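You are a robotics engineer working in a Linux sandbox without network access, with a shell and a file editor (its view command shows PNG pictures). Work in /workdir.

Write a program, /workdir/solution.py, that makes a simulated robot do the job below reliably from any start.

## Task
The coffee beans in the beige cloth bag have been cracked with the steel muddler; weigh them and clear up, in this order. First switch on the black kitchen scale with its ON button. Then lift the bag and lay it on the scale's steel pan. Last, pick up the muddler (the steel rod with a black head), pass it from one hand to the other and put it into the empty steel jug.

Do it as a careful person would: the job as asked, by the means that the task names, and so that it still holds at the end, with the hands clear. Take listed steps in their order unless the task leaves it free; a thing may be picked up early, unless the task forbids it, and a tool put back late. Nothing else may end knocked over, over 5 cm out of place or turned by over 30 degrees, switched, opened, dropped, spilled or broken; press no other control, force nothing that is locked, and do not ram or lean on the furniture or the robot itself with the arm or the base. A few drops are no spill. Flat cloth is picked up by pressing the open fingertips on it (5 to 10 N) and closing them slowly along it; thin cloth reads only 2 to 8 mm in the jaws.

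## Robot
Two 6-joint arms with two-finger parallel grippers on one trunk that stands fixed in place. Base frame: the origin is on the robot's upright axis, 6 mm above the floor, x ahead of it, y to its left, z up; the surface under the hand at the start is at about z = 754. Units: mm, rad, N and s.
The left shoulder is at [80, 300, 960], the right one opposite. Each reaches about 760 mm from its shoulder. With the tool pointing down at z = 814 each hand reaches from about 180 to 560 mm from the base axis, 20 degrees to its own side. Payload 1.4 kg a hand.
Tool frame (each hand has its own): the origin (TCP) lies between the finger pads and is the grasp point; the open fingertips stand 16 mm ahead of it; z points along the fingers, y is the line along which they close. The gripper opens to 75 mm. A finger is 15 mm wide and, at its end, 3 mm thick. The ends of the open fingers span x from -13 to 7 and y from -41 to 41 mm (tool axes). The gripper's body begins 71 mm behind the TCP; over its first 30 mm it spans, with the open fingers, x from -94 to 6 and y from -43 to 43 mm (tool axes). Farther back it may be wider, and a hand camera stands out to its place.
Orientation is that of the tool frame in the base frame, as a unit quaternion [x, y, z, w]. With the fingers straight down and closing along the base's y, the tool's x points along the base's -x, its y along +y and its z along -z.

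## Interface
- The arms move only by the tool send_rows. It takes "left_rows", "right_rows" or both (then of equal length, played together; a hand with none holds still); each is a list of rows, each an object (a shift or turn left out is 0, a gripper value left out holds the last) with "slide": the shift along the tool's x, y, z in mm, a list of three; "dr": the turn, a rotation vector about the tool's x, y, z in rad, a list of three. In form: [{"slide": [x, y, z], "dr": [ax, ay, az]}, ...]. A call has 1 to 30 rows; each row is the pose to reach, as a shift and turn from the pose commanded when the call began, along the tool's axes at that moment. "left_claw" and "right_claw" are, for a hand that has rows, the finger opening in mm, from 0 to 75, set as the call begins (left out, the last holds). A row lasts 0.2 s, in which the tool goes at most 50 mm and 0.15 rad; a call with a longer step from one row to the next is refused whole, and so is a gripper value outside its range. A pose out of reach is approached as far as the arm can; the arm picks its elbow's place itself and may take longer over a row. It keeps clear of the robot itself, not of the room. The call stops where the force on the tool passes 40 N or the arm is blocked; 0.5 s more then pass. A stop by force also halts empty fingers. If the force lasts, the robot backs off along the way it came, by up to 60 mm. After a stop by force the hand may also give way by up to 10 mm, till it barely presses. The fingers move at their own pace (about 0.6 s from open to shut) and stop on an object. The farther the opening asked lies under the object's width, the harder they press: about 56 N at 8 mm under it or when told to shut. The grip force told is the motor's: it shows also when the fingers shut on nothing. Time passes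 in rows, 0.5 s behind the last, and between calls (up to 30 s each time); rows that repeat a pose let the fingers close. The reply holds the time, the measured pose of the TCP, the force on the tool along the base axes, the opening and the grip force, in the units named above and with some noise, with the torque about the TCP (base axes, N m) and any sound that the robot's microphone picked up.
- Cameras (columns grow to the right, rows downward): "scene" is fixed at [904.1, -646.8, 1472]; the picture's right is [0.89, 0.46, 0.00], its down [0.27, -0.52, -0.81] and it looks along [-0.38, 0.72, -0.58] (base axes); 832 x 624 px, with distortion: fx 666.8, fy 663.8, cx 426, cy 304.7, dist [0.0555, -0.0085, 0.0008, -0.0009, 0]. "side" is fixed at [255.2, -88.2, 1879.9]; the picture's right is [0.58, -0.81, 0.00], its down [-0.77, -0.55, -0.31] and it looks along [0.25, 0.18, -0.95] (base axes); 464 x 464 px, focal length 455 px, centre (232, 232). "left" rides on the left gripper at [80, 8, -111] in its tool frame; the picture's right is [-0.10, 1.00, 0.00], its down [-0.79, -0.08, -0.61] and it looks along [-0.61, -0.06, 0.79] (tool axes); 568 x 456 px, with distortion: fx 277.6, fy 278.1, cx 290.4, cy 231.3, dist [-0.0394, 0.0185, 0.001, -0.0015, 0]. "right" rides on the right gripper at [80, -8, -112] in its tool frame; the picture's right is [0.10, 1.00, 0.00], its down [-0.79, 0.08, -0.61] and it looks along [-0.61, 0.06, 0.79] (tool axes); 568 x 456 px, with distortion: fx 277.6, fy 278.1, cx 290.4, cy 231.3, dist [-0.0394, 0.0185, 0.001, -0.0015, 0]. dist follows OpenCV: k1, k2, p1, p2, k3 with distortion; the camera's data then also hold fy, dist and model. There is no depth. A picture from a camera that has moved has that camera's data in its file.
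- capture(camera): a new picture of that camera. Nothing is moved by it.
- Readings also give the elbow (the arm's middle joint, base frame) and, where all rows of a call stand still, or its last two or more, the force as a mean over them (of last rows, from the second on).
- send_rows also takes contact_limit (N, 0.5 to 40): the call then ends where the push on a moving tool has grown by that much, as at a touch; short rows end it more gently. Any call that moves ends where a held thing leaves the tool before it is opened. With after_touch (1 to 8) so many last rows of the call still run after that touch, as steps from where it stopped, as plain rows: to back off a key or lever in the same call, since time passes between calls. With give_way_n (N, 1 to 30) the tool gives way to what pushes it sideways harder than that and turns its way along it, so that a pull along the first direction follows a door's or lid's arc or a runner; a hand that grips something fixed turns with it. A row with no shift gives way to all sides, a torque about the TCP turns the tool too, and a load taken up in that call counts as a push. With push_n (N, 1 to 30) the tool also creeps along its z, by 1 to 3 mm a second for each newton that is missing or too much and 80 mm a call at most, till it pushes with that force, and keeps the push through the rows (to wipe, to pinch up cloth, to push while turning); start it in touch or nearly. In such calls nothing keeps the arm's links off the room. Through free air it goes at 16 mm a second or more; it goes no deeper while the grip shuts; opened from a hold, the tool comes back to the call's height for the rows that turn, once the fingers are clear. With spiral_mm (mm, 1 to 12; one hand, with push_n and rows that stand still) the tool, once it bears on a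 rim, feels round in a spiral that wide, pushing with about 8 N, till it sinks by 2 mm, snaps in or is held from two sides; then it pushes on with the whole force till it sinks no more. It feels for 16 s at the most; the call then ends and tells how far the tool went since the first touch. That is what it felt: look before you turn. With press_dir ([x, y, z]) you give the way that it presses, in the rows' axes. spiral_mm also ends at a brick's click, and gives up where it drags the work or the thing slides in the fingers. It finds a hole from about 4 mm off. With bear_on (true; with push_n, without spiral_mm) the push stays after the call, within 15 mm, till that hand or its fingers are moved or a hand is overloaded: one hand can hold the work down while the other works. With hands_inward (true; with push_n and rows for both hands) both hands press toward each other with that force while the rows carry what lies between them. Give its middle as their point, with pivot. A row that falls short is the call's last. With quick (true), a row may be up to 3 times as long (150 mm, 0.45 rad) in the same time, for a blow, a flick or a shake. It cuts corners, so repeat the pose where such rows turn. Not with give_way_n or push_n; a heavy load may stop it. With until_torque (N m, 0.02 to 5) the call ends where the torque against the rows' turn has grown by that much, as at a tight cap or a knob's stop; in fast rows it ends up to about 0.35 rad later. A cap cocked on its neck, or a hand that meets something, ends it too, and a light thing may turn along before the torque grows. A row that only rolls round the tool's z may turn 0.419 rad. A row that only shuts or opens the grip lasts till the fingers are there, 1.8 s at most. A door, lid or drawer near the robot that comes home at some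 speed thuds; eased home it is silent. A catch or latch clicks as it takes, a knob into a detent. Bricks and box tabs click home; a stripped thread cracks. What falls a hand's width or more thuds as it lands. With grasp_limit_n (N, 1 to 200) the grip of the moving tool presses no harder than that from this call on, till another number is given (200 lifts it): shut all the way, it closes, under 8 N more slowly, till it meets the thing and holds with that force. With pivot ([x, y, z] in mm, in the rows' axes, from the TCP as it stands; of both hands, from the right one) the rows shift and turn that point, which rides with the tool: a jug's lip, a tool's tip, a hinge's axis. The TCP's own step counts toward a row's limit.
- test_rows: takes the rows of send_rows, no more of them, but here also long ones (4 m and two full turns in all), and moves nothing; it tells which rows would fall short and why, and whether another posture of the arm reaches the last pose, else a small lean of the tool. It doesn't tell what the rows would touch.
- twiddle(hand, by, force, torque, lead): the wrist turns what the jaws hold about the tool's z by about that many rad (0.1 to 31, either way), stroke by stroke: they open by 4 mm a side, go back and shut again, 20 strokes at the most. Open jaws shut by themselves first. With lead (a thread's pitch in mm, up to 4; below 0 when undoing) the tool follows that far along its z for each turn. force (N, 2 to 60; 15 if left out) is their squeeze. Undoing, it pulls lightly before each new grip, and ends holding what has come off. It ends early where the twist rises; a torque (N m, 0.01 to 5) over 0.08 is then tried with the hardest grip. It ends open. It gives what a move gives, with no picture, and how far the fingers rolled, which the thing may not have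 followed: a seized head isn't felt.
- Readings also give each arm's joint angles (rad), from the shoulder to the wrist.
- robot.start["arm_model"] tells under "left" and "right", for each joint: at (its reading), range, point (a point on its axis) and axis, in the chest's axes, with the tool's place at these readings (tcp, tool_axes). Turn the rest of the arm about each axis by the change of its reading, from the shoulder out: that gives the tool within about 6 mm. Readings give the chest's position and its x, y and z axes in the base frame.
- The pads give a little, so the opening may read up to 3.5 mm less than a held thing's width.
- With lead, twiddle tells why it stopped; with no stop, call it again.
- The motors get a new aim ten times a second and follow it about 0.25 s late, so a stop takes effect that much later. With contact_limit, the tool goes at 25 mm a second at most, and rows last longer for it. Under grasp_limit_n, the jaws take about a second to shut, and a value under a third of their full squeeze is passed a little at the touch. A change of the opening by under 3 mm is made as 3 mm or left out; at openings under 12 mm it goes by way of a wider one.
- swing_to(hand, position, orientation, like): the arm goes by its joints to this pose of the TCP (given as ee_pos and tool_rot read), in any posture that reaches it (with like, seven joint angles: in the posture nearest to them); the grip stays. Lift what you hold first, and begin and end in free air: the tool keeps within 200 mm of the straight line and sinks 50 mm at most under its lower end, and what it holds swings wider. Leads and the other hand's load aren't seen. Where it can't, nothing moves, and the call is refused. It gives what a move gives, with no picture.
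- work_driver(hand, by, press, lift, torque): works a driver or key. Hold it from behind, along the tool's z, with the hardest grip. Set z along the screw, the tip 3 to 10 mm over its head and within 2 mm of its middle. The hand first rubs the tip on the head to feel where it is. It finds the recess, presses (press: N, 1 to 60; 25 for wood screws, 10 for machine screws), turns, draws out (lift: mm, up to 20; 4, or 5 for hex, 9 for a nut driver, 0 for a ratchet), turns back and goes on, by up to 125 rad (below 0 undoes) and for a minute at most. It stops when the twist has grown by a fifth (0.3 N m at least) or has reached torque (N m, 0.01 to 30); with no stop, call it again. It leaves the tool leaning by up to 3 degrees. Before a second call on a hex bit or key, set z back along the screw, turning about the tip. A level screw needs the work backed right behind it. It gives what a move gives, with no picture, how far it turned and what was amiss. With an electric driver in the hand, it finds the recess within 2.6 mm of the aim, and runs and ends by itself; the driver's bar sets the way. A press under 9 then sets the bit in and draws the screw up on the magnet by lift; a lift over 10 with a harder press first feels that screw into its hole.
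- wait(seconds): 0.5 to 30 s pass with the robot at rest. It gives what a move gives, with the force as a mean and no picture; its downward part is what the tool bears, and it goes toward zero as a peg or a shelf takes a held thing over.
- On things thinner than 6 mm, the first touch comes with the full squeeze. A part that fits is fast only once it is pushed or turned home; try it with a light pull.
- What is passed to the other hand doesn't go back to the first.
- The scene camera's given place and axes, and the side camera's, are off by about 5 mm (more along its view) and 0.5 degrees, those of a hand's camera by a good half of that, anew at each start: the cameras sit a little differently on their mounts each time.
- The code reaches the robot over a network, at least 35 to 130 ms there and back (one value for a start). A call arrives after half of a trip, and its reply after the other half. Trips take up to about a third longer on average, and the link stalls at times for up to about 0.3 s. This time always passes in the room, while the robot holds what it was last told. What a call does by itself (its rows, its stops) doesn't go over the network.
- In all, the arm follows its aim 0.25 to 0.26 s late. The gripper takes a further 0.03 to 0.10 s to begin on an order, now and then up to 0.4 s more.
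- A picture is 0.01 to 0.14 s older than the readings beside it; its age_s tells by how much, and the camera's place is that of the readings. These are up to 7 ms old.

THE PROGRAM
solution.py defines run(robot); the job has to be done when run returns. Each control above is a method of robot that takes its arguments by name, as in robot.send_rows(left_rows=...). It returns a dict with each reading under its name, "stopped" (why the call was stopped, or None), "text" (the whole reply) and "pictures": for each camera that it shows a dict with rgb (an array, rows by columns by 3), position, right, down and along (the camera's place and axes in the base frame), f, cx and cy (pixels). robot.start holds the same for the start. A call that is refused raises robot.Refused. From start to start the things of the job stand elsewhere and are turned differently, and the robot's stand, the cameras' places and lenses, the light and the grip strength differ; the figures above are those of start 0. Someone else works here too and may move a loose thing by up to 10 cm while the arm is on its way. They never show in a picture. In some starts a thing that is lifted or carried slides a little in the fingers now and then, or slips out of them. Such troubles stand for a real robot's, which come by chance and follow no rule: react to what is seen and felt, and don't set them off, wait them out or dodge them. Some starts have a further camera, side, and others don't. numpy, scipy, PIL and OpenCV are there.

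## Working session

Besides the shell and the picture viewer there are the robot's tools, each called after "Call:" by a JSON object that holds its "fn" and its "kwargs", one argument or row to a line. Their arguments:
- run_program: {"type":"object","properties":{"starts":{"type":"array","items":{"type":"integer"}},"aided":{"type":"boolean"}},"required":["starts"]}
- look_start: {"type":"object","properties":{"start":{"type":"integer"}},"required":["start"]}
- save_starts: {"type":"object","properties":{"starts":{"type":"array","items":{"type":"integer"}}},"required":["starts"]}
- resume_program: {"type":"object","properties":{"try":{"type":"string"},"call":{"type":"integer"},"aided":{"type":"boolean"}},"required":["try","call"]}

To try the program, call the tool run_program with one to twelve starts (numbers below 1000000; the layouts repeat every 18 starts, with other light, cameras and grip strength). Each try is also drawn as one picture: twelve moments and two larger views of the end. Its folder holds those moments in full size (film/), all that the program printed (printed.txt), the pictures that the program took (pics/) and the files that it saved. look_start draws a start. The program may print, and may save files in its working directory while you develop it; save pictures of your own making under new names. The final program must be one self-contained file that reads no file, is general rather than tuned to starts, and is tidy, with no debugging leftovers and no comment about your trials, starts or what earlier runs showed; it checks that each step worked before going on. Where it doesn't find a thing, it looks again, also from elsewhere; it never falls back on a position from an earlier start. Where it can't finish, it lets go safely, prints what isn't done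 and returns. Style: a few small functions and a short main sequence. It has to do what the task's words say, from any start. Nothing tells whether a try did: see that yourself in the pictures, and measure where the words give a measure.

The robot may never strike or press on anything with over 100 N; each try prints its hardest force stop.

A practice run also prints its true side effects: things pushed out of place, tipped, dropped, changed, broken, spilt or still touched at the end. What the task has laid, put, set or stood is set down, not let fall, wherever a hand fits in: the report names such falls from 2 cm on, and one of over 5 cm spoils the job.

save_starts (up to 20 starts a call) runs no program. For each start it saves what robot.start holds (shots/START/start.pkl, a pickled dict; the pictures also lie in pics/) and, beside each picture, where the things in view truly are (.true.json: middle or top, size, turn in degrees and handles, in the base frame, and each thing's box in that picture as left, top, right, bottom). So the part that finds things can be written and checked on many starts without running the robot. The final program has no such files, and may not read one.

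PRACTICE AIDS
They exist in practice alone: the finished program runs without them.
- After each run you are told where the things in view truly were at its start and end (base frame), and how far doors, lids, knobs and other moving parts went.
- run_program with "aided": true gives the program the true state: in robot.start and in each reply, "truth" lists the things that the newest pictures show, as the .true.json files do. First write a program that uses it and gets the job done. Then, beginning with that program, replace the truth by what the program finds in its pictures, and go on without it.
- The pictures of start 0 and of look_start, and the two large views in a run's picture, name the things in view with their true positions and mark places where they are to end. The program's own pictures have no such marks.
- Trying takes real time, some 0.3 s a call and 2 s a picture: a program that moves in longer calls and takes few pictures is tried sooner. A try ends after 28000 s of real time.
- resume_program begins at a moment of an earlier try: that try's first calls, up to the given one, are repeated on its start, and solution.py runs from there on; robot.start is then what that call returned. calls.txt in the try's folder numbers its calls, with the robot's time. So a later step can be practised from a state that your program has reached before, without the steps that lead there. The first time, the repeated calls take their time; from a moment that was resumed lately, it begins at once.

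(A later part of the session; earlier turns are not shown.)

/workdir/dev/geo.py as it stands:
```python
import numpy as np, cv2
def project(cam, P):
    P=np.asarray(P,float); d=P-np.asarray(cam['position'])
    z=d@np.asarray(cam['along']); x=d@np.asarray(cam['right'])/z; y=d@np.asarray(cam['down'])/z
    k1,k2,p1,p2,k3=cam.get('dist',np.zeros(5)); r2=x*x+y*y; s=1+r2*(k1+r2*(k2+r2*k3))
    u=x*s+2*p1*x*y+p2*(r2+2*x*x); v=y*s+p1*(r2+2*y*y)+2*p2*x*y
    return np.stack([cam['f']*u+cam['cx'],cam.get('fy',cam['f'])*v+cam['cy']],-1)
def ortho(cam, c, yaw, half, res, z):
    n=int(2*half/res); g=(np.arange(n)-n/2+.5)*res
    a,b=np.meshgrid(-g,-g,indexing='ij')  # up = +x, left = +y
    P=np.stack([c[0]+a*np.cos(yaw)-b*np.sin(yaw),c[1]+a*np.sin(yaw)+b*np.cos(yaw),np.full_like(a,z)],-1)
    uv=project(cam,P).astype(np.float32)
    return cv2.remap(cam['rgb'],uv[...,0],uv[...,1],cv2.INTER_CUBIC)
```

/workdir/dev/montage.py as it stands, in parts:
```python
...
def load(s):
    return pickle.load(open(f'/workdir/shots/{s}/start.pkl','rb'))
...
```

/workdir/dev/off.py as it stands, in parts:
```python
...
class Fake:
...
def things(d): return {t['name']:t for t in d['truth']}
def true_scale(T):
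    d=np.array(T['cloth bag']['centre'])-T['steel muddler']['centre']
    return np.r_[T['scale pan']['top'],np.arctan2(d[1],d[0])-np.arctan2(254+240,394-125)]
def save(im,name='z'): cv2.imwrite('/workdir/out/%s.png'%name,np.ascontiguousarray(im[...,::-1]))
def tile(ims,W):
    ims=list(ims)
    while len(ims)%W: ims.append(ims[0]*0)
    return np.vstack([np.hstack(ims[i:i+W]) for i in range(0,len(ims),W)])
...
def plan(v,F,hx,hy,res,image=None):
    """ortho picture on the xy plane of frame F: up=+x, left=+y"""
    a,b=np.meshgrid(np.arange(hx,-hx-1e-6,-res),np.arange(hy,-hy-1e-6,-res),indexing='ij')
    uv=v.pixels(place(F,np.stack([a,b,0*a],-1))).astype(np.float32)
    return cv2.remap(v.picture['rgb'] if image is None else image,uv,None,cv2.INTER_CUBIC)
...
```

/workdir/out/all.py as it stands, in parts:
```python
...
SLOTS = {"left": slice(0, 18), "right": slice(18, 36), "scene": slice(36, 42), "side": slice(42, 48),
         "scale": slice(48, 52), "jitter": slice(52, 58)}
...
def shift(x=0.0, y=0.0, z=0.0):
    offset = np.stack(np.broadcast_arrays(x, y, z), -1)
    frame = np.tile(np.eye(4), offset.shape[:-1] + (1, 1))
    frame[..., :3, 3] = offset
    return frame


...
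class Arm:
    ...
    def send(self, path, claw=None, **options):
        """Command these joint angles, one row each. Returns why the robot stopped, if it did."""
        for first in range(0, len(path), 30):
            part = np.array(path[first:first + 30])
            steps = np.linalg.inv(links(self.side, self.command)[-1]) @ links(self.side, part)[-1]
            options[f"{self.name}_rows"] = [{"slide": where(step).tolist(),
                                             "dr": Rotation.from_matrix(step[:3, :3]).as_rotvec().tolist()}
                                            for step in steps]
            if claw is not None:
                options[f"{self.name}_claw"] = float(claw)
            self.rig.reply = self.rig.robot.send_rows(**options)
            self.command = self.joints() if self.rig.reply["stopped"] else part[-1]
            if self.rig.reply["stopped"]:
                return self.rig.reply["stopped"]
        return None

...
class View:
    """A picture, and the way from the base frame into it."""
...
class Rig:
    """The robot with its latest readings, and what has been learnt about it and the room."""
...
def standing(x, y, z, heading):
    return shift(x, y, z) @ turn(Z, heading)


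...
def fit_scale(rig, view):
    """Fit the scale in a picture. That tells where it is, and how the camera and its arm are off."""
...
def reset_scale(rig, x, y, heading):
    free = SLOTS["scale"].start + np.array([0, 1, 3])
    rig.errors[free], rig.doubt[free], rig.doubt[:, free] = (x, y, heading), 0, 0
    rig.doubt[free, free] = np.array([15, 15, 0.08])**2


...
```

```bash
cd /workdir/dev && cat x0.py x1.py x3.py x5.py devtail.py mk.sh
```

```text
def true_scale(T):
    d=np.array(T['cloth bag']['centre'])-T['steel muddler']['centre']
    return np.r_[T['scale pan']['top'],np.arctan2(d[1],d[0])-np.arctan2(254+240,394-125)]
def prepare(robot, names=('left','right')):
    rig=Rig(robot); T=robot.truth; S=true_scale(T); reset_scale(rig,S[0],S[1],S[3]); F=standing(*S); tz=S[2]-24
    rig.found['jug']=[(*T['steel milk jug']['centre'][:2],85,tz+112)]
    rig.found['scale']=[(*place(F,[[x,0,0]])[0][:2],92,tz+24) for x in(0,-60)]
    rig.found['board']=[(*place(F,[[392,203,0]])[0][:2],132,tz+25)]
    for a in rig.arms.values(): park(a)
    for n in rig.fixed: fit_scale(rig,rig.look(n))
    for n in names: calibrate(rig.arms[n]); park(rig.arms[n])
    note('scale err',rig.errors[SLOTS['scale']]-S)
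    return rig
def tip(arm): return place(arm.tool(),[FINGERTIP])[0]
def felt(arm): return np.r_[arm.read('ft_force'),arm.read('torque')]
def run(robot):
    rig=prepare(robot); F=standing(*rig.errors[SLOTS['scale']]); B=place(F,[ON_BUTTON])[0]; plans=[]
    for arm in rig.arms.values():
        arm.grip(0)
        aside,dip,roll=grid(np.linspace(-.9,.9,7),np.linspace(.9,2.3,15),np.linspace(-1.5,1.5,7))
        T=shift(*B)@pointing(bearing(arm,B)+aside,dip,roll)@shift(*-FINGERTIP)
        j,c,i=ranked(arm,[shift(z=h)@T for h in(110,40,12)],3*(dip-1.45)**2+.2*aside**2+.1*roll**2,ignore=['scale'])
        if len(c): plans.append((c[0],arm.name,j[:,0],T[i[0]],(aside[i[0]],dip[i[0]],roll[i[0]])))
    c,n,j,T,p=min(plans,key=lambda p:p[0]); arm=rig.arms[n]; note('plan',n,c,p,j[-1])
    travel(arm,j[0]); fit_scale(rig,rig.look(n)); B=place(standing(*rig.errors[SLOTS['scale']]),[ON_BUTTON])[0]; T=shift(*B-place(T,[FINGERTIP])[0])@T
    for force in (4,8,16):
        q=arm.solve(np.array([shift(z=h)@T for h in(40,12,0)]))
        arm.follow(q[0],q[1]+np.sign(q[1]-q[0])*0,pace=.5); note('hover',tip(arm)-B)
        for k in range(5):
            miss,lag=q[1]-arm.joints(),arm.command-arm.joints(); rev=(miss*lag<0)&(np.abs(miss)>.002)
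            arm.follow(arm.command+miss+rev*np.sign(miss)*FRICTION); note('  settle',tip(arm)-B,(q[1]-arm.joints())*1000,(arm.command-arm.joints())*1000)
        arm.follow(arm.command+q[2]-q[1],pace=.15); note('touch',tip(arm)-B,felt(arm))
        for f in (force/2,force):
            s=arm.follow(arm.leaning(q[2],[0,0,-f]),pace=.2); note('press',f,tip(arm)-B,felt(arm),(arm.command-arm.joints())*STIFFNESS,s)
        rig.look(n); note([ (k,robot.truth[k].get('now')) for k in robot.truth if 'button' in k].__repr__())
        arm.follow(q[2],q[0],pace=.3); arm.follow(j[0]); rig.look(n)
    P=place(standing(*rig.errors[SLOTS['scale']]),[[-20,0,0]])[0]; T=shift(*P-B)@T; q=arm.solve(np.array([shift(z=h)@T for h in(60,12,0)]))
    arm.follow(q[0],q[1],pace=.5); arm.settle(q[1])
    for f in (2,5,10,20):
        s=arm.follow(arm.leaning(q[2],[0,0,-f]),pace=.2); note('pan',f,tip(arm)-P,felt(arm),(arm.command-arm.joints())*STIFFNESS,s); rig.look(n)
    arm.follow(q[2],q[0],pace=.3); park(arm); rig.look('scene')
def run(robot):
    S=true_scale(robot.truth); P=place(standing(*S),[[364,222,24]])[0]; name=min(SIDES,key=lambda n:np.hypot(P[0]-60,P[1]-300*SIDES[n]))
    rig=prepare(robot,[name]); arm=rig.arms[name]; F=standing(*rig.errors[SLOTS['scale']]); B=F@shift(364,222,24)
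    ideal=place(B,[[-8,10,0]])[0]; az=bearing(arm,ideal)
    back,aside,dip=grid(np.arange(0,60,3.),np.linspace(-.3,.3,5),np.radians(np.arange(26,75,2)))
    T=shift(*ideal)@turn(Z,az)@shift(x=-back)@pointing(aside,dip)@shift(*-FINGERTIP)
    stages=[shift(z=h)@T for h in(-8,10,50)]
    j,c,i=ranked(arm,stages[1:]+[shift(z=-8)@T],(back/25)**2+aside**2+4*(dip-1.1)**2,room=15,ignore=['board'])
    i=i[0]; T=T[i]; note('grasp',back[i],aside[i],np.degrees(dip[i]),c[0],j[:,0])
    rise=[shift(z=h)@turn(Z,az)@shift(x=-b)@turn(Z,-az)@T for h,b in((90,15),(150,40))]
    up=arm.solve(np.array(rise)); note('up',up)
    travel(arm,up[1]); arm.follow(up[0],j[1,0],j[0,0],pace=.5); arm.settle(j[0,0]); loc=lambda:place(np.linalg.inv(B),[tip(arm)])[0]
    note('above',loc()); rig.look(name)
    press=arm.leaning(arm.solve(shift(z=-5)@T),[0,0,-7])
    arm.follow(arm.command+arm.solve(T)-j[0,0],press,pace=.2); note('pressed',loc(),felt(arm)); rig.look(name); rig.look('scene')
    for w in(55,35,15,0):
        s=arm.grip(w,2); note('close',w,loc(),arm.read('finger_gap'),arm.read('grip_force'),s)
        if s: arm.follow(press,pace=.5)
    arm.grip(0,3); rig.look(name); note('closed',loc(),arm.read('finger_gap'),robot.truth['cloth bag']['centre'])
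    G=np.linalg.inv(arm.tool())@B
    s=arm.follow(j[2,0],j[1,0],*up,pace=.3); note('lifted',loc(),arm.read('finger_gap'),s); rig.look(name); rig.look('scene'); note(robot.truth['cloth bag'].__repr__())
    head,tilt=grid(np.linspace(-1.5,1.5,25),np.radians(np.arange(0,45,3)))
    grip=place(np.linalg.inv(B),place(T,[FINGERTIP]))[0]; heading=bearing(arm,where(F))+head
    Bn=shift(*where(F))@turn(Z,heading-az-aside[i]+rig.errors[SLOTS['scale']][3])@shift(3,-18,18)
    tips=place(Bn,[grip])[:,0]; Tn=shift(*tips.T)@pointing(heading,dip[i]+tilt)@shift(*-FINGERTIP)
    j,c,k=ranked(arm,[shift(z=h)@Tn for h in(140,60,25,0)],(tilt/.3)**2+.3*head**2,room=15,ignore=['scale']); k=k[0]; note('lay',head[k],np.degrees(tilt[k]),c[0])
    s=travel(arm,j[0,0],pace=.5); arm.follow(j[1,0],pace=.3); arm.settle(j[1,0]); rig.look(name); rig.look('scene')
    arm.follow(*(j[2:,0]+arm.command-j[1,0]),pace=.2); note('down',tip(arm)-tips[k],felt(arm)); rig.look('scene')
    arm.grip(35); arm.grip(70); arm.follow(j[2,0],j[1,0],j[0,0],pace=.3); rig.look(name); park(arm); rig.look('scene'); rig.look('side')
    t=robot.truth['cloth bag']; note('end',place(np.linalg.inv(F),[t['centre']]+t['corners']),t['top_z']-F[2,3])
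ROD=210
def rod_balls(G): return np.c_[place(G,[[s,0,0] for s in(13,60,105,150,197)]),[13]*5]
def true_rod(rig,tag,R=None):
    t=rig.robot.truth['steel muddler']; note(tag,'truth',t['centre'],t['tilt'],t['yaw'],'believed',None if R is None else place(R,[[105,0,0]])[0],None if R is None else np.degrees(np.arccos(abs(R[2,0]))),[a.read('finger_gap') for a in rig.arms.values()])
def run(robot):
    rig=prepare(robot); giver,taker=rig.arms['right'],rig.arms['left']; T=robot.truth; out=[]
    def snap(n,tag):
        v=rig.look(n); out.append((tag,n,v.picture,v.frame(),giver.tool(),taker.tool(),dict(robot.truth['steel muddler']))); _pickle.dump(out,open('views.pkl','wb'))
    R=standing(*T['steel muddler']['centre'][:2],rig.table+12.5,rig.errors[SLOTS['scale']][3])@shift(-105)
    s,flip,dip=grid(np.arange(35,81,5.),np.array([0,np.pi]),np.radians(np.arange(40,121,5)))
    tip_x=np.where(dip<np.pi/2,5.5,-6.5)
    tools=R@shift(s,0,-10.5)@pointing(flip,dip)@shift(-tip_x,0,-16)
    j,c,i=ranked(giver,[shift(z=h)@tools for h in(120,35,0)],((s-72)/25)**2+2*(dip-1.35)**2,room=15,touching=True); i=i[0]; j=j[:,0]; note('pick',s[i],flip[i],np.degrees(dip[i]),c[0])
    travel(giver,j[0]); snap('right','hover'); giver.follow(j[1],pace=.5); giver.settle(j[1]); giver.follow(giver.command+j[2]-j[1],pace=.25); giver.settle(j[2]); snap('right','down')
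    giver.grip(0); G=np.linalg.inv(giver.tool())@R; note('G',G[:3],giver.read('finger_gap'),giver.read('grip_force')); G[1,3]=0
    giver.follow(j[1],j[0],pace=.4); giver.load=rod_balls(G); snap('right','lifted'); snap('scene','lifted'); true_rod(rig,'lifted',giver.tool()@G)
    x,y,z,head,dip,roll,spin=grid([340,400,460],[-100,-30,40,110],[130,180,230],np.linspace(-.4,1.8,7),np.linspace(-.2,1.3,6),np.linspace(-1.5,1.5,7),[-np.pi/2,np.pi/2])
    give=shift(x,y,rig.table+z)@pointing(head,dip,roll); rod=give@G
    take=rod@shift(172)@turn(X,spin)@turn(Y,-np.pi/2)@turn(Y,-.26)@shift(z=-3)
    jg=giver.solve(give); ok=np.isfinite(jg).all(1); cost=np.full(len(x),np.inf); cost[ok]=.5*strain(jg[ok])+np.where(gaps(giver,jg[ok],['arm']).min(1)>35,0,np.inf)
    cost+=2*(1-rod[:,2,0])+z/150; keep=np.flatnonzero(np.isfinite(cost))
    jt,c,i=ranked(taker,[take[keep]@shift(z=-b) for b in(90,45,0)],cost[keep],room=35,ignore=['arm']); i=keep[i[0]]; jt=jt[:,0]
    note('meet',x[i],y[i],z[i],head[i],dip[i],roll[i],spin[i],rod[i,:3,0],c[0],jg[i],jt[2])
    travel(giver,jg[i],pace=.6); giver.settle(jg[i]); taker.grip(65); note('gaps',gaps(taker,jt[2]))
    H=np.linalg.inv(rod[i])@take[i]; take=giver.tool()@G@H; jt=taker.solve(np.array([take@shift(z=-b) for b in(90,45,0)]))
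    travel(taker,jt[0]); taker.settle(jt[0]); snap('left','before'); snap('scene','before'); true_rod(rig,'before',giver.tool()@G)
    taker.follow(jt[1],jt[2],pace=.3); taker.settle(jt[2]); snap('left','around'); taker.grip(0); G2=np.linalg.inv(taker.tool())@giver.tool()@G; note('G2',G2[:3]); snap('left','both'); snap('scene','both')
    giver.grip(70); giver.load=giver.load[:0]; taker.load=rod_balls(G2); giver.follow(giver.solve(giver.tool()@shift(z=-60)),pace=.4); snap('left','alone'); snap('scene','alone'); true_rod(rig,'alone',taker.tool()@G2); park(giver)
    t=T['steel milk jug']; a=np.radians(t['yaw']); J=np.array([t['centre'][0],t['centre'][1],rig.table])-19.5*np.array([np.cos(a),np.sin(a),0])*SHIFTJ
    way,lean,spin=grid(np.linspace(-np.pi,np.pi,16,endpoint=False),np.radians([8,14,20]),np.linspace(-np.pi,np.pi,16,endpoint=False))
    def at(out,h): return shift(*J)@turn(Z,way)@shift(out,0,h)@turn(Y,-np.pi/2-lean)@turn(X,spin)@np.linalg.inv(G2)
    off=55*np.tan(lean)
    j,c,i=ranked(taker,[at(0*off,145),at(0*off,95),at(off,8)],((lean-.26)/.15)**2,room=25,ignore=['jug'],touching=False) if False else (None,)*3
    load=taker.load; taker.load=load[:0]; j,c,i=ranked(taker,[at(0*off,145),at(0*off,95),at(off,8)],((lean-.26)/.15)**2,room=25); taker.load=load; i=i[0]; j=j[:,0]; note('insert',way[i]-bearing(taker,J),np.degrees(lean[i]),spin[i],c[0],j)
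    travel(taker,j[0],pace=.6); taker.settle(j[0]); snap('left','over'); snap('scene','over'); true_rod(rig,'over',taker.tool()@G2)
    taker.follow(taker.command+j[1]-j[0],pace=.25); taker.settle(j[1],3); snap('left','mouth'); taker.follow(taker.command+j[2]-j[1],pace=.3); taker.follow(taker.leaning(taker.command,[0,0,-4]),pace=.2); snap('left','bottom'); true_rod(rig,'bottom',taker.tool()@G2); note('head',where(taker.tool()@G2)-J)
    taker.follow(taker.joints(),pace=.3); taker.grip(65); taker.load=load[:0]; taker.follow(taker.solve(taker.tool()@shift(z=-80)),pace=.4); snap('left','free'); park(taker); snap('scene','end'); true_rod(rig,'end')
SHIFTJ=1


# ---- development only
import pickle as _pickle, traceback as _tb
_notes = open('notes.txt', 'w')
def note(*a):
    print(*[np.round(x, 2).tolist() if isinstance(x, (np.ndarray, float, np.floating)) else x for x in a], file=_notes, flush=True)
class Spy:
    def __init__(s, robot): s.r = robot; s.start = robot.start; s.Refused = robot.Refused; s.log = [('start', {}, robot.start)]; s.truth = {}; s.see(robot.start)
    def see(s, d):
        for t in d.get('truth', []) or []: s.truth[t['name']] = t
    def __getattr__(s, n):
        def f(**k):
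            d = getattr(s.r, n)(**k); s.log.append((n, k, d)); s.see(d); return d
        return f
_run = run
def run(robot):
    spy = Spy(robot)
    try: _run(spy)
    except Exception: print(_tb.format_exc()[-500:])
    finally: _pickle.dump(spy.log, open('log.pkl', 'wb'))
#!/bin/bash
# usage: mk.sh [exp.py]  -> solution.py (development build: parts + experiment + logging)
cd /workdir/dev
cat p[0-9]_*.py "$@" devtail.py > ../solution.py
python3 -m py_compile ../solution.py
```

```bash
cd /workdir/dev && cat off.py t4.py sh.py sh2.py; ls ../runs; ls ../shots/0 ../shots/0/pics; cat ../shots/0/pics/*scene.true.json | head -c 2500
```

```text
"""offline helpers: load the program parts, replay logs"""
import pickle,glob,time,sys,os
src=''.join(open(f).read() for f in sorted(glob.glob('/workdir/dev/p[0-9]_*.py')))
def note(*a): 
    if VERBOSE: print(*[np.round(x,2) if not isinstance(x,str) else x for x in a])
VERBOSE=True
exec(compile(src,'/workdir/out/all.py','exec')); open('/workdir/out/all.py','w').write(src)
np.set_printoptions(precision=2,suppress=True,linewidth=170)
class Fake:
    def __init__(s,start): s.start=start
def things(d): return {t['name']:t for t in d['truth']}
def true_scale(T):
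    d=np.array(T['cloth bag']['centre'])-T['steel muddler']['centre']
    return np.r_[T['scale pan']['top'],np.arctan2(d[1],d[0])-np.arctan2(254+240,394-125)]
def save(im,name='z'): cv2.imwrite('/workdir/out/%s.png'%name,np.ascontiguousarray(im[...,::-1]))
def tile(ims,W):
    ims=list(ims)
    while len(ims)%W: ims.append(ims[0]*0)
    return np.vstack([np.hstack(ims[i:i+W]) for i in range(0,len(ims),W)])
class PV(View):
    """view with a fixed frame"""
    def __init__(s,picture,frame): s.picture=picture; s.f=frame; s.image=np.log(picture['rgb'].astype(np.float32)+12); s.arm=None
    def frame(s,errors=None): return s.f
def plan(v,F,hx,hy,res,image=None):
    """ortho picture on the xy plane of frame F: up=+x, left=+y"""
    a,b=np.meshgrid(np.arange(hx,-hx-1e-6,-res),np.arange(hy,-hy-1e-6,-res),indexing='ij')
    uv=v.pixels(place(F,np.stack([a,b,0*a],-1))).astype(np.float32)
    return cv2.remap(v.picture['rgb'] if image is None else image,uv,None,cv2.INTER_CUBIC)
def rule(im,res,step,col=(0,255,0)):
    h,w=im.shape[:2]; o=im.copy()
    for k in range(-20,21):
        cv2.line(o,(0,int(h//2+k*step/res)),(w,int(h//2+k*step/res)),col if k else (255,0,0),1); cv2.line(o,(int(w//2+k*step/res),0),(int(w//2+k*step/res),h),col if k else (255,0,0),1)
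    return cv2.addWeighted(im,.6,o,.4,0)
def true_poses(T):
    S=true_scale(T); z=S[2]-24; F=standing(*S); j=T['steel milk jug']; a=np.radians(j['yaw'])
    return {'scale':np.r_[S[:2],z,S[3]],'muddler':np.r_[np.array(T['steel muddler']['centre'][:2])-105*F[:2,0],z,S[3]],'jug':np.r_[np.array(j['centre'][:2])-19*np.array([np.cos(a),np.sin(a)]),z,a],'bag':np.r_[place(F,[[364,222,0]])[0][:2],z+31,S[3]]}
def shot(s):
    import json; T={}
    for f in glob.glob(f'/workdir/shots/{s}/pics/*.true.json'):
        for t in json.load(open(f))['things']: T.setdefault(t['name'],t)
    return pickle.load(open(f'/workdir/shots/{s}/start.pkl','rb')),T
def perr(p,t): return np.hypot(*(p-t)[:2]),np.degrees((p[3]-t[3]+np.pi)%(2*np.pi)-np.pi)
from off import *
import off; off.VERBOSE=False
from multiprocessing import Pool
cv2.setNumThreads(1)
def one(s):
    d,T=shot(s); P=true_poses(T); rig=Rig(Fake(d)); V=[View(rig,n,d['pictures'][n]) for n in('scene','side')]; reset_scale(rig,*P['scale'][[0,1,3]]); out=[];t0=time.time()
    for v in V: fit_scale(rig,v)
    for name in NAMES:
        o=[]
        for vs in ([V[0]],V):
            b=spot(vs,name,[500,0,rig.table+31*(name=='bag')],850,4); hit=[k for k,(c,p) in enumerate(b) if perr(p,P[name])[0]<25 and (name=='jug' or abs(perr(p,P[name])[1])<15)]
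            fp=[c for k,(c,p) in enumerate(b) if k not in hit]
            o.append('%s%2d/%2d'%(' 234'[hit[0]] if hit else 'X',100*b[hit[0]][0] if hit else 0,100*fp[0]))
        out.append(' '.join(o))
    return '%2d '%s+' | '.join(out)+' %ds'%(time.time()-t0)
NAMES=sys.argv[1].split(',')
with Pool(2) as p:
    for l in p.imap(one,range(int(sys.argv[2]),int(sys.argv[3]))): print(l,flush=True)
"""sh.py run first last [W] -> pictures that the program took"""
import sys,glob,cv2,numpy as np
run=sorted(glob.glob('/workdir/runs/%s*'%sys.argv[1]))[-1]
fs=sorted(glob.glob(run+'/pics/*.png')); fs=fs[int(sys.argv[2]):(int(sys.argv[3]) or None)]; W=int(sys.argv[4]) if len(sys.argv)>4 else 4
w=min(568,1600//W); ims=[]
for f in fs:
    im=cv2.resize(cv2.imread(f),(w,w*4//5),interpolation=cv2.INTER_AREA); cv2.putText(im,f.split('/')[-1][:-4],(5,18),0,.55,(0,0,255),2); ims.append(im)
while len(ims)%W: ims.append(ims[0]*0)
cv2.imwrite('/workdir/out/z.png',np.vstack([np.hstack(ims[i:i+W]) for i in range(0,len(ims),W)]))
"""sh2.py last_n W run... -> last pictures of runs, fixed-camera ones cropped round the bag/thing"""
import sys,pickle,glob,numpy as np,cv2
from geo import project
n=int(sys.argv[1]); W=int(sys.argv[2]); thing=sys.argv[3]; ims=[]; w=1600//W; h=w*4//5
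for r in sys.argv[4:]:
    log=pickle.load(open(sorted(glob.glob('/workdir/runs/%s'%r))[-1]+'/log.pkl','rb')); row=[]; c=None
    for i,(k,a,d) in enumerate(log):
        for t in d.get('truth',[]):
            if thing in t['name']: c=t['centre']
        if k!='capture': continue
        p=d['pictures'][a['camera']]; im=p['rgb']
        if a['camera'] in('scene','side') and c is not None:
            u,v=project(p,c); z=(c-p['position'])@p['along']; s=w/(480*p['f']/z); im=cv2.warpAffine(im,np.float32([[s,0,w/2-s*u],[0,s,h/2-s*v]]),(w,h),flags=cv2.INTER_CUBIC)
        im=cv2.resize(im,(w,h),interpolation=cv2.INTER_AREA); cv2.putText(im,r[-7:]+' %d'%i,(5,16),0,.5,(255,0,0),2); row.append(im)
    row=row[-n:]
    while len(row)%W: row.append(row[0]*0)
    ims+=row
cv2.imwrite('/workdir/out/z.png',np.vstack([np.hstack(ims[i:i+W]) for i in range(0,len(ims),W)])[...,::-1])
003_start0
004_start4
005_start3
005_start8
006_start15
006_start4
006_start8
007_start13
007_start16
007_start20
007_start26
008_start0
008_start8
009_start7
009_start8
010_start15
010_start2
010_start7
011_start15
011_start3
012_start15
012_start3
013_start0
013_start16
../shots/0:
pics
start.pkl

../shots/0/pics:
000_left.json
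000_left.png
000_left.true.json
000_right.json
000_right.png
000_right.true.json
000_scene.json
000_scene.png
000_scene.true.json
000_side.json
000_side.png
000_side.true.json
{"time_s": 0.0, "things": [{"name": "power button", "centre": [351.0, 51.0, 771.0], "handles": [[351.0, 51.0, 773.0]], "moves": "slides", "axis": [0.0, 0.0, -1.0], "now": -0.0, "shut_open": [0.0, 1.0], "box": [318, 335, 329, 342]}, {"name": "cloth bag", "centre": [816.0, 273.0, 785.0], "corners": [[876.0, 186.0, 785.0], [832.0, 382.0, 768.0], [730.0, 374.0, 768.0], [772.0, 182.0, 785.0]], "top_z": 805.0, "box": [586, 301, 685, 385]}, {"name": "scale pan", "top": [460.0, 6.0, 778.0], "size": [130.0, 130.0], "yaw": -88.0}, {"name": "steel muddler", "centre": [563.0, -230.0, 767.0], "size": [26.0, 25.0, 210.0], "yaw": -88.0, "tilt": 90, "foot_top_z": [752.0, 782.0], "box": [261, 477, 415, 557]}, {"name": "steel milk jug", "centre": [484.0, 242.0, 809.0], "size": [125.0, 86.0, 110.0], "yaw": -28.0, "tilt": 0, "foot_top_z": [754.0, 864.0], "handles": [[538.0, 213.0, 824.0]], "box": [416, 242, 471, 318]}, {"name": "tare button", "centre": [354.0, -45.0, 771.0], "handles": [[354.0, -45.0, 773.0]], "moves": "slides", "axis": [0.0, 0.0, -1.0], "now": -0.0, "shut_open": [0.0, 1.0], "box": [284, 369, 296, 377]}, {"name": "kitchen scale", "centre": [430.0, 5.0, 766.0], "size": [155.0, 212.0, 24.0], "yaw": -88.0, "tilt": 0, "foot_top_z": [754.0, 778.0], "box": [271, 328, 425, 424]}, {"name": "grey plastic tub", "centre": [676.0, -499.0, 815.0], "size": [156.0, 152.0, 106.0], "yaw": -88.0, "tilt": 0, "foot_top_z": [762.0, 868.0]}, {"name": "drawstring", "centre": [740.0, 339.0, 762.0], "corners": [[761.0, 359.0, 772.0], [761.0, 359.0, 772.0], [725.0, 333.0, 756.0], [737.0, 314.0, 756.0]], "top_z": 775.0, "box":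 [590, 309, 616, 323]}, {"name": "dish rack", "centre": [719.0, -562.0, 827.0], "size": [374.0, 309.0, 137.0], "yaw": -88.0, "tilt": 0, "foot_top_z": [758.0, 895.0], "box": [170, 547, 397, 627]}, {"name": "long steel spoon", "centre": [781.0, -482.0, 822.0], "size": [190.0, 23.0, 7.0], "yaw": -88.0, "tilt": 40, "foot_top_z": [758.0, 886.0]}, {"name": "steel drain tray", "centre": [721.0, -576.0, 762.0], "size": [410.0, 352.0, 16.0], "yaw": -88.0, "tilt": 0, "foot_top_z": [754.0, 770.0]}]}
```

View /workdir/start0/pics/000_scene.png

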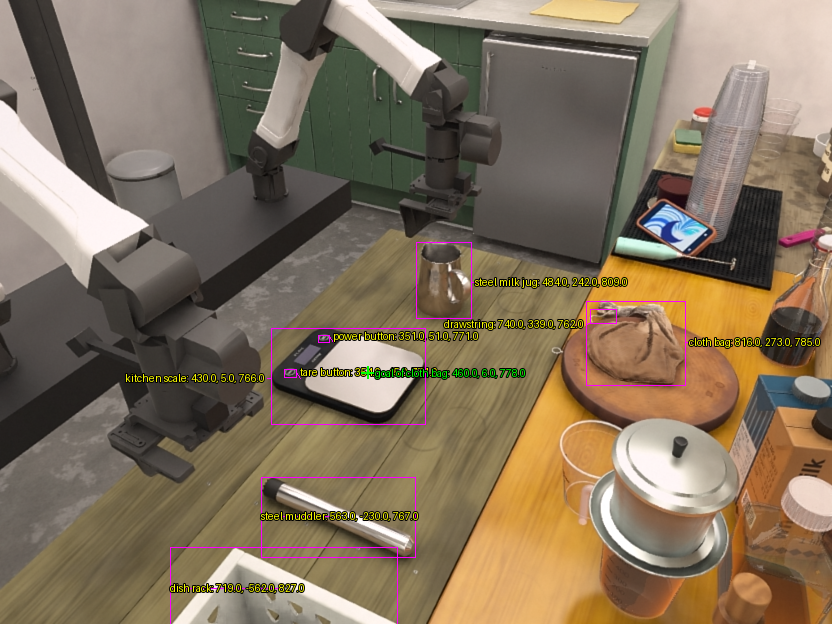

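```bash
cd /workdir/dev && cat > t5.py <<'E'
from off import *
import off; off.VERBOSE=False
ims=[]
for r in ('008_start0','008_start8'):
    log=pickle.load(open(f'/workdir/runs/{r}/log.pkl','rb')); rig=Rig(Fake(log[0][2])); T=things(log[0][2]); S=true_scale(T); reset_scale(rig,*S[[0,1,3]])
    for k,a,d in log:
        if k=='send_rows': rig.reply=d
        if k=='capture':
            v=View(rig,a['camera'],d['pictures'][a['camera']]); ok=fit_scale(rig,v)
            if ok:
                im=plan(v,standing(*rig.errors[SLOTS['scale']])@shift(-108.2,0,-6),15,30,.3); cv2.putText(im,a['camera'],(2,12),0,.4,(255,0,0)); ims.append(im)
save(tile(ims,7))
E
python3 t5.py
```

```text
(no output)
```

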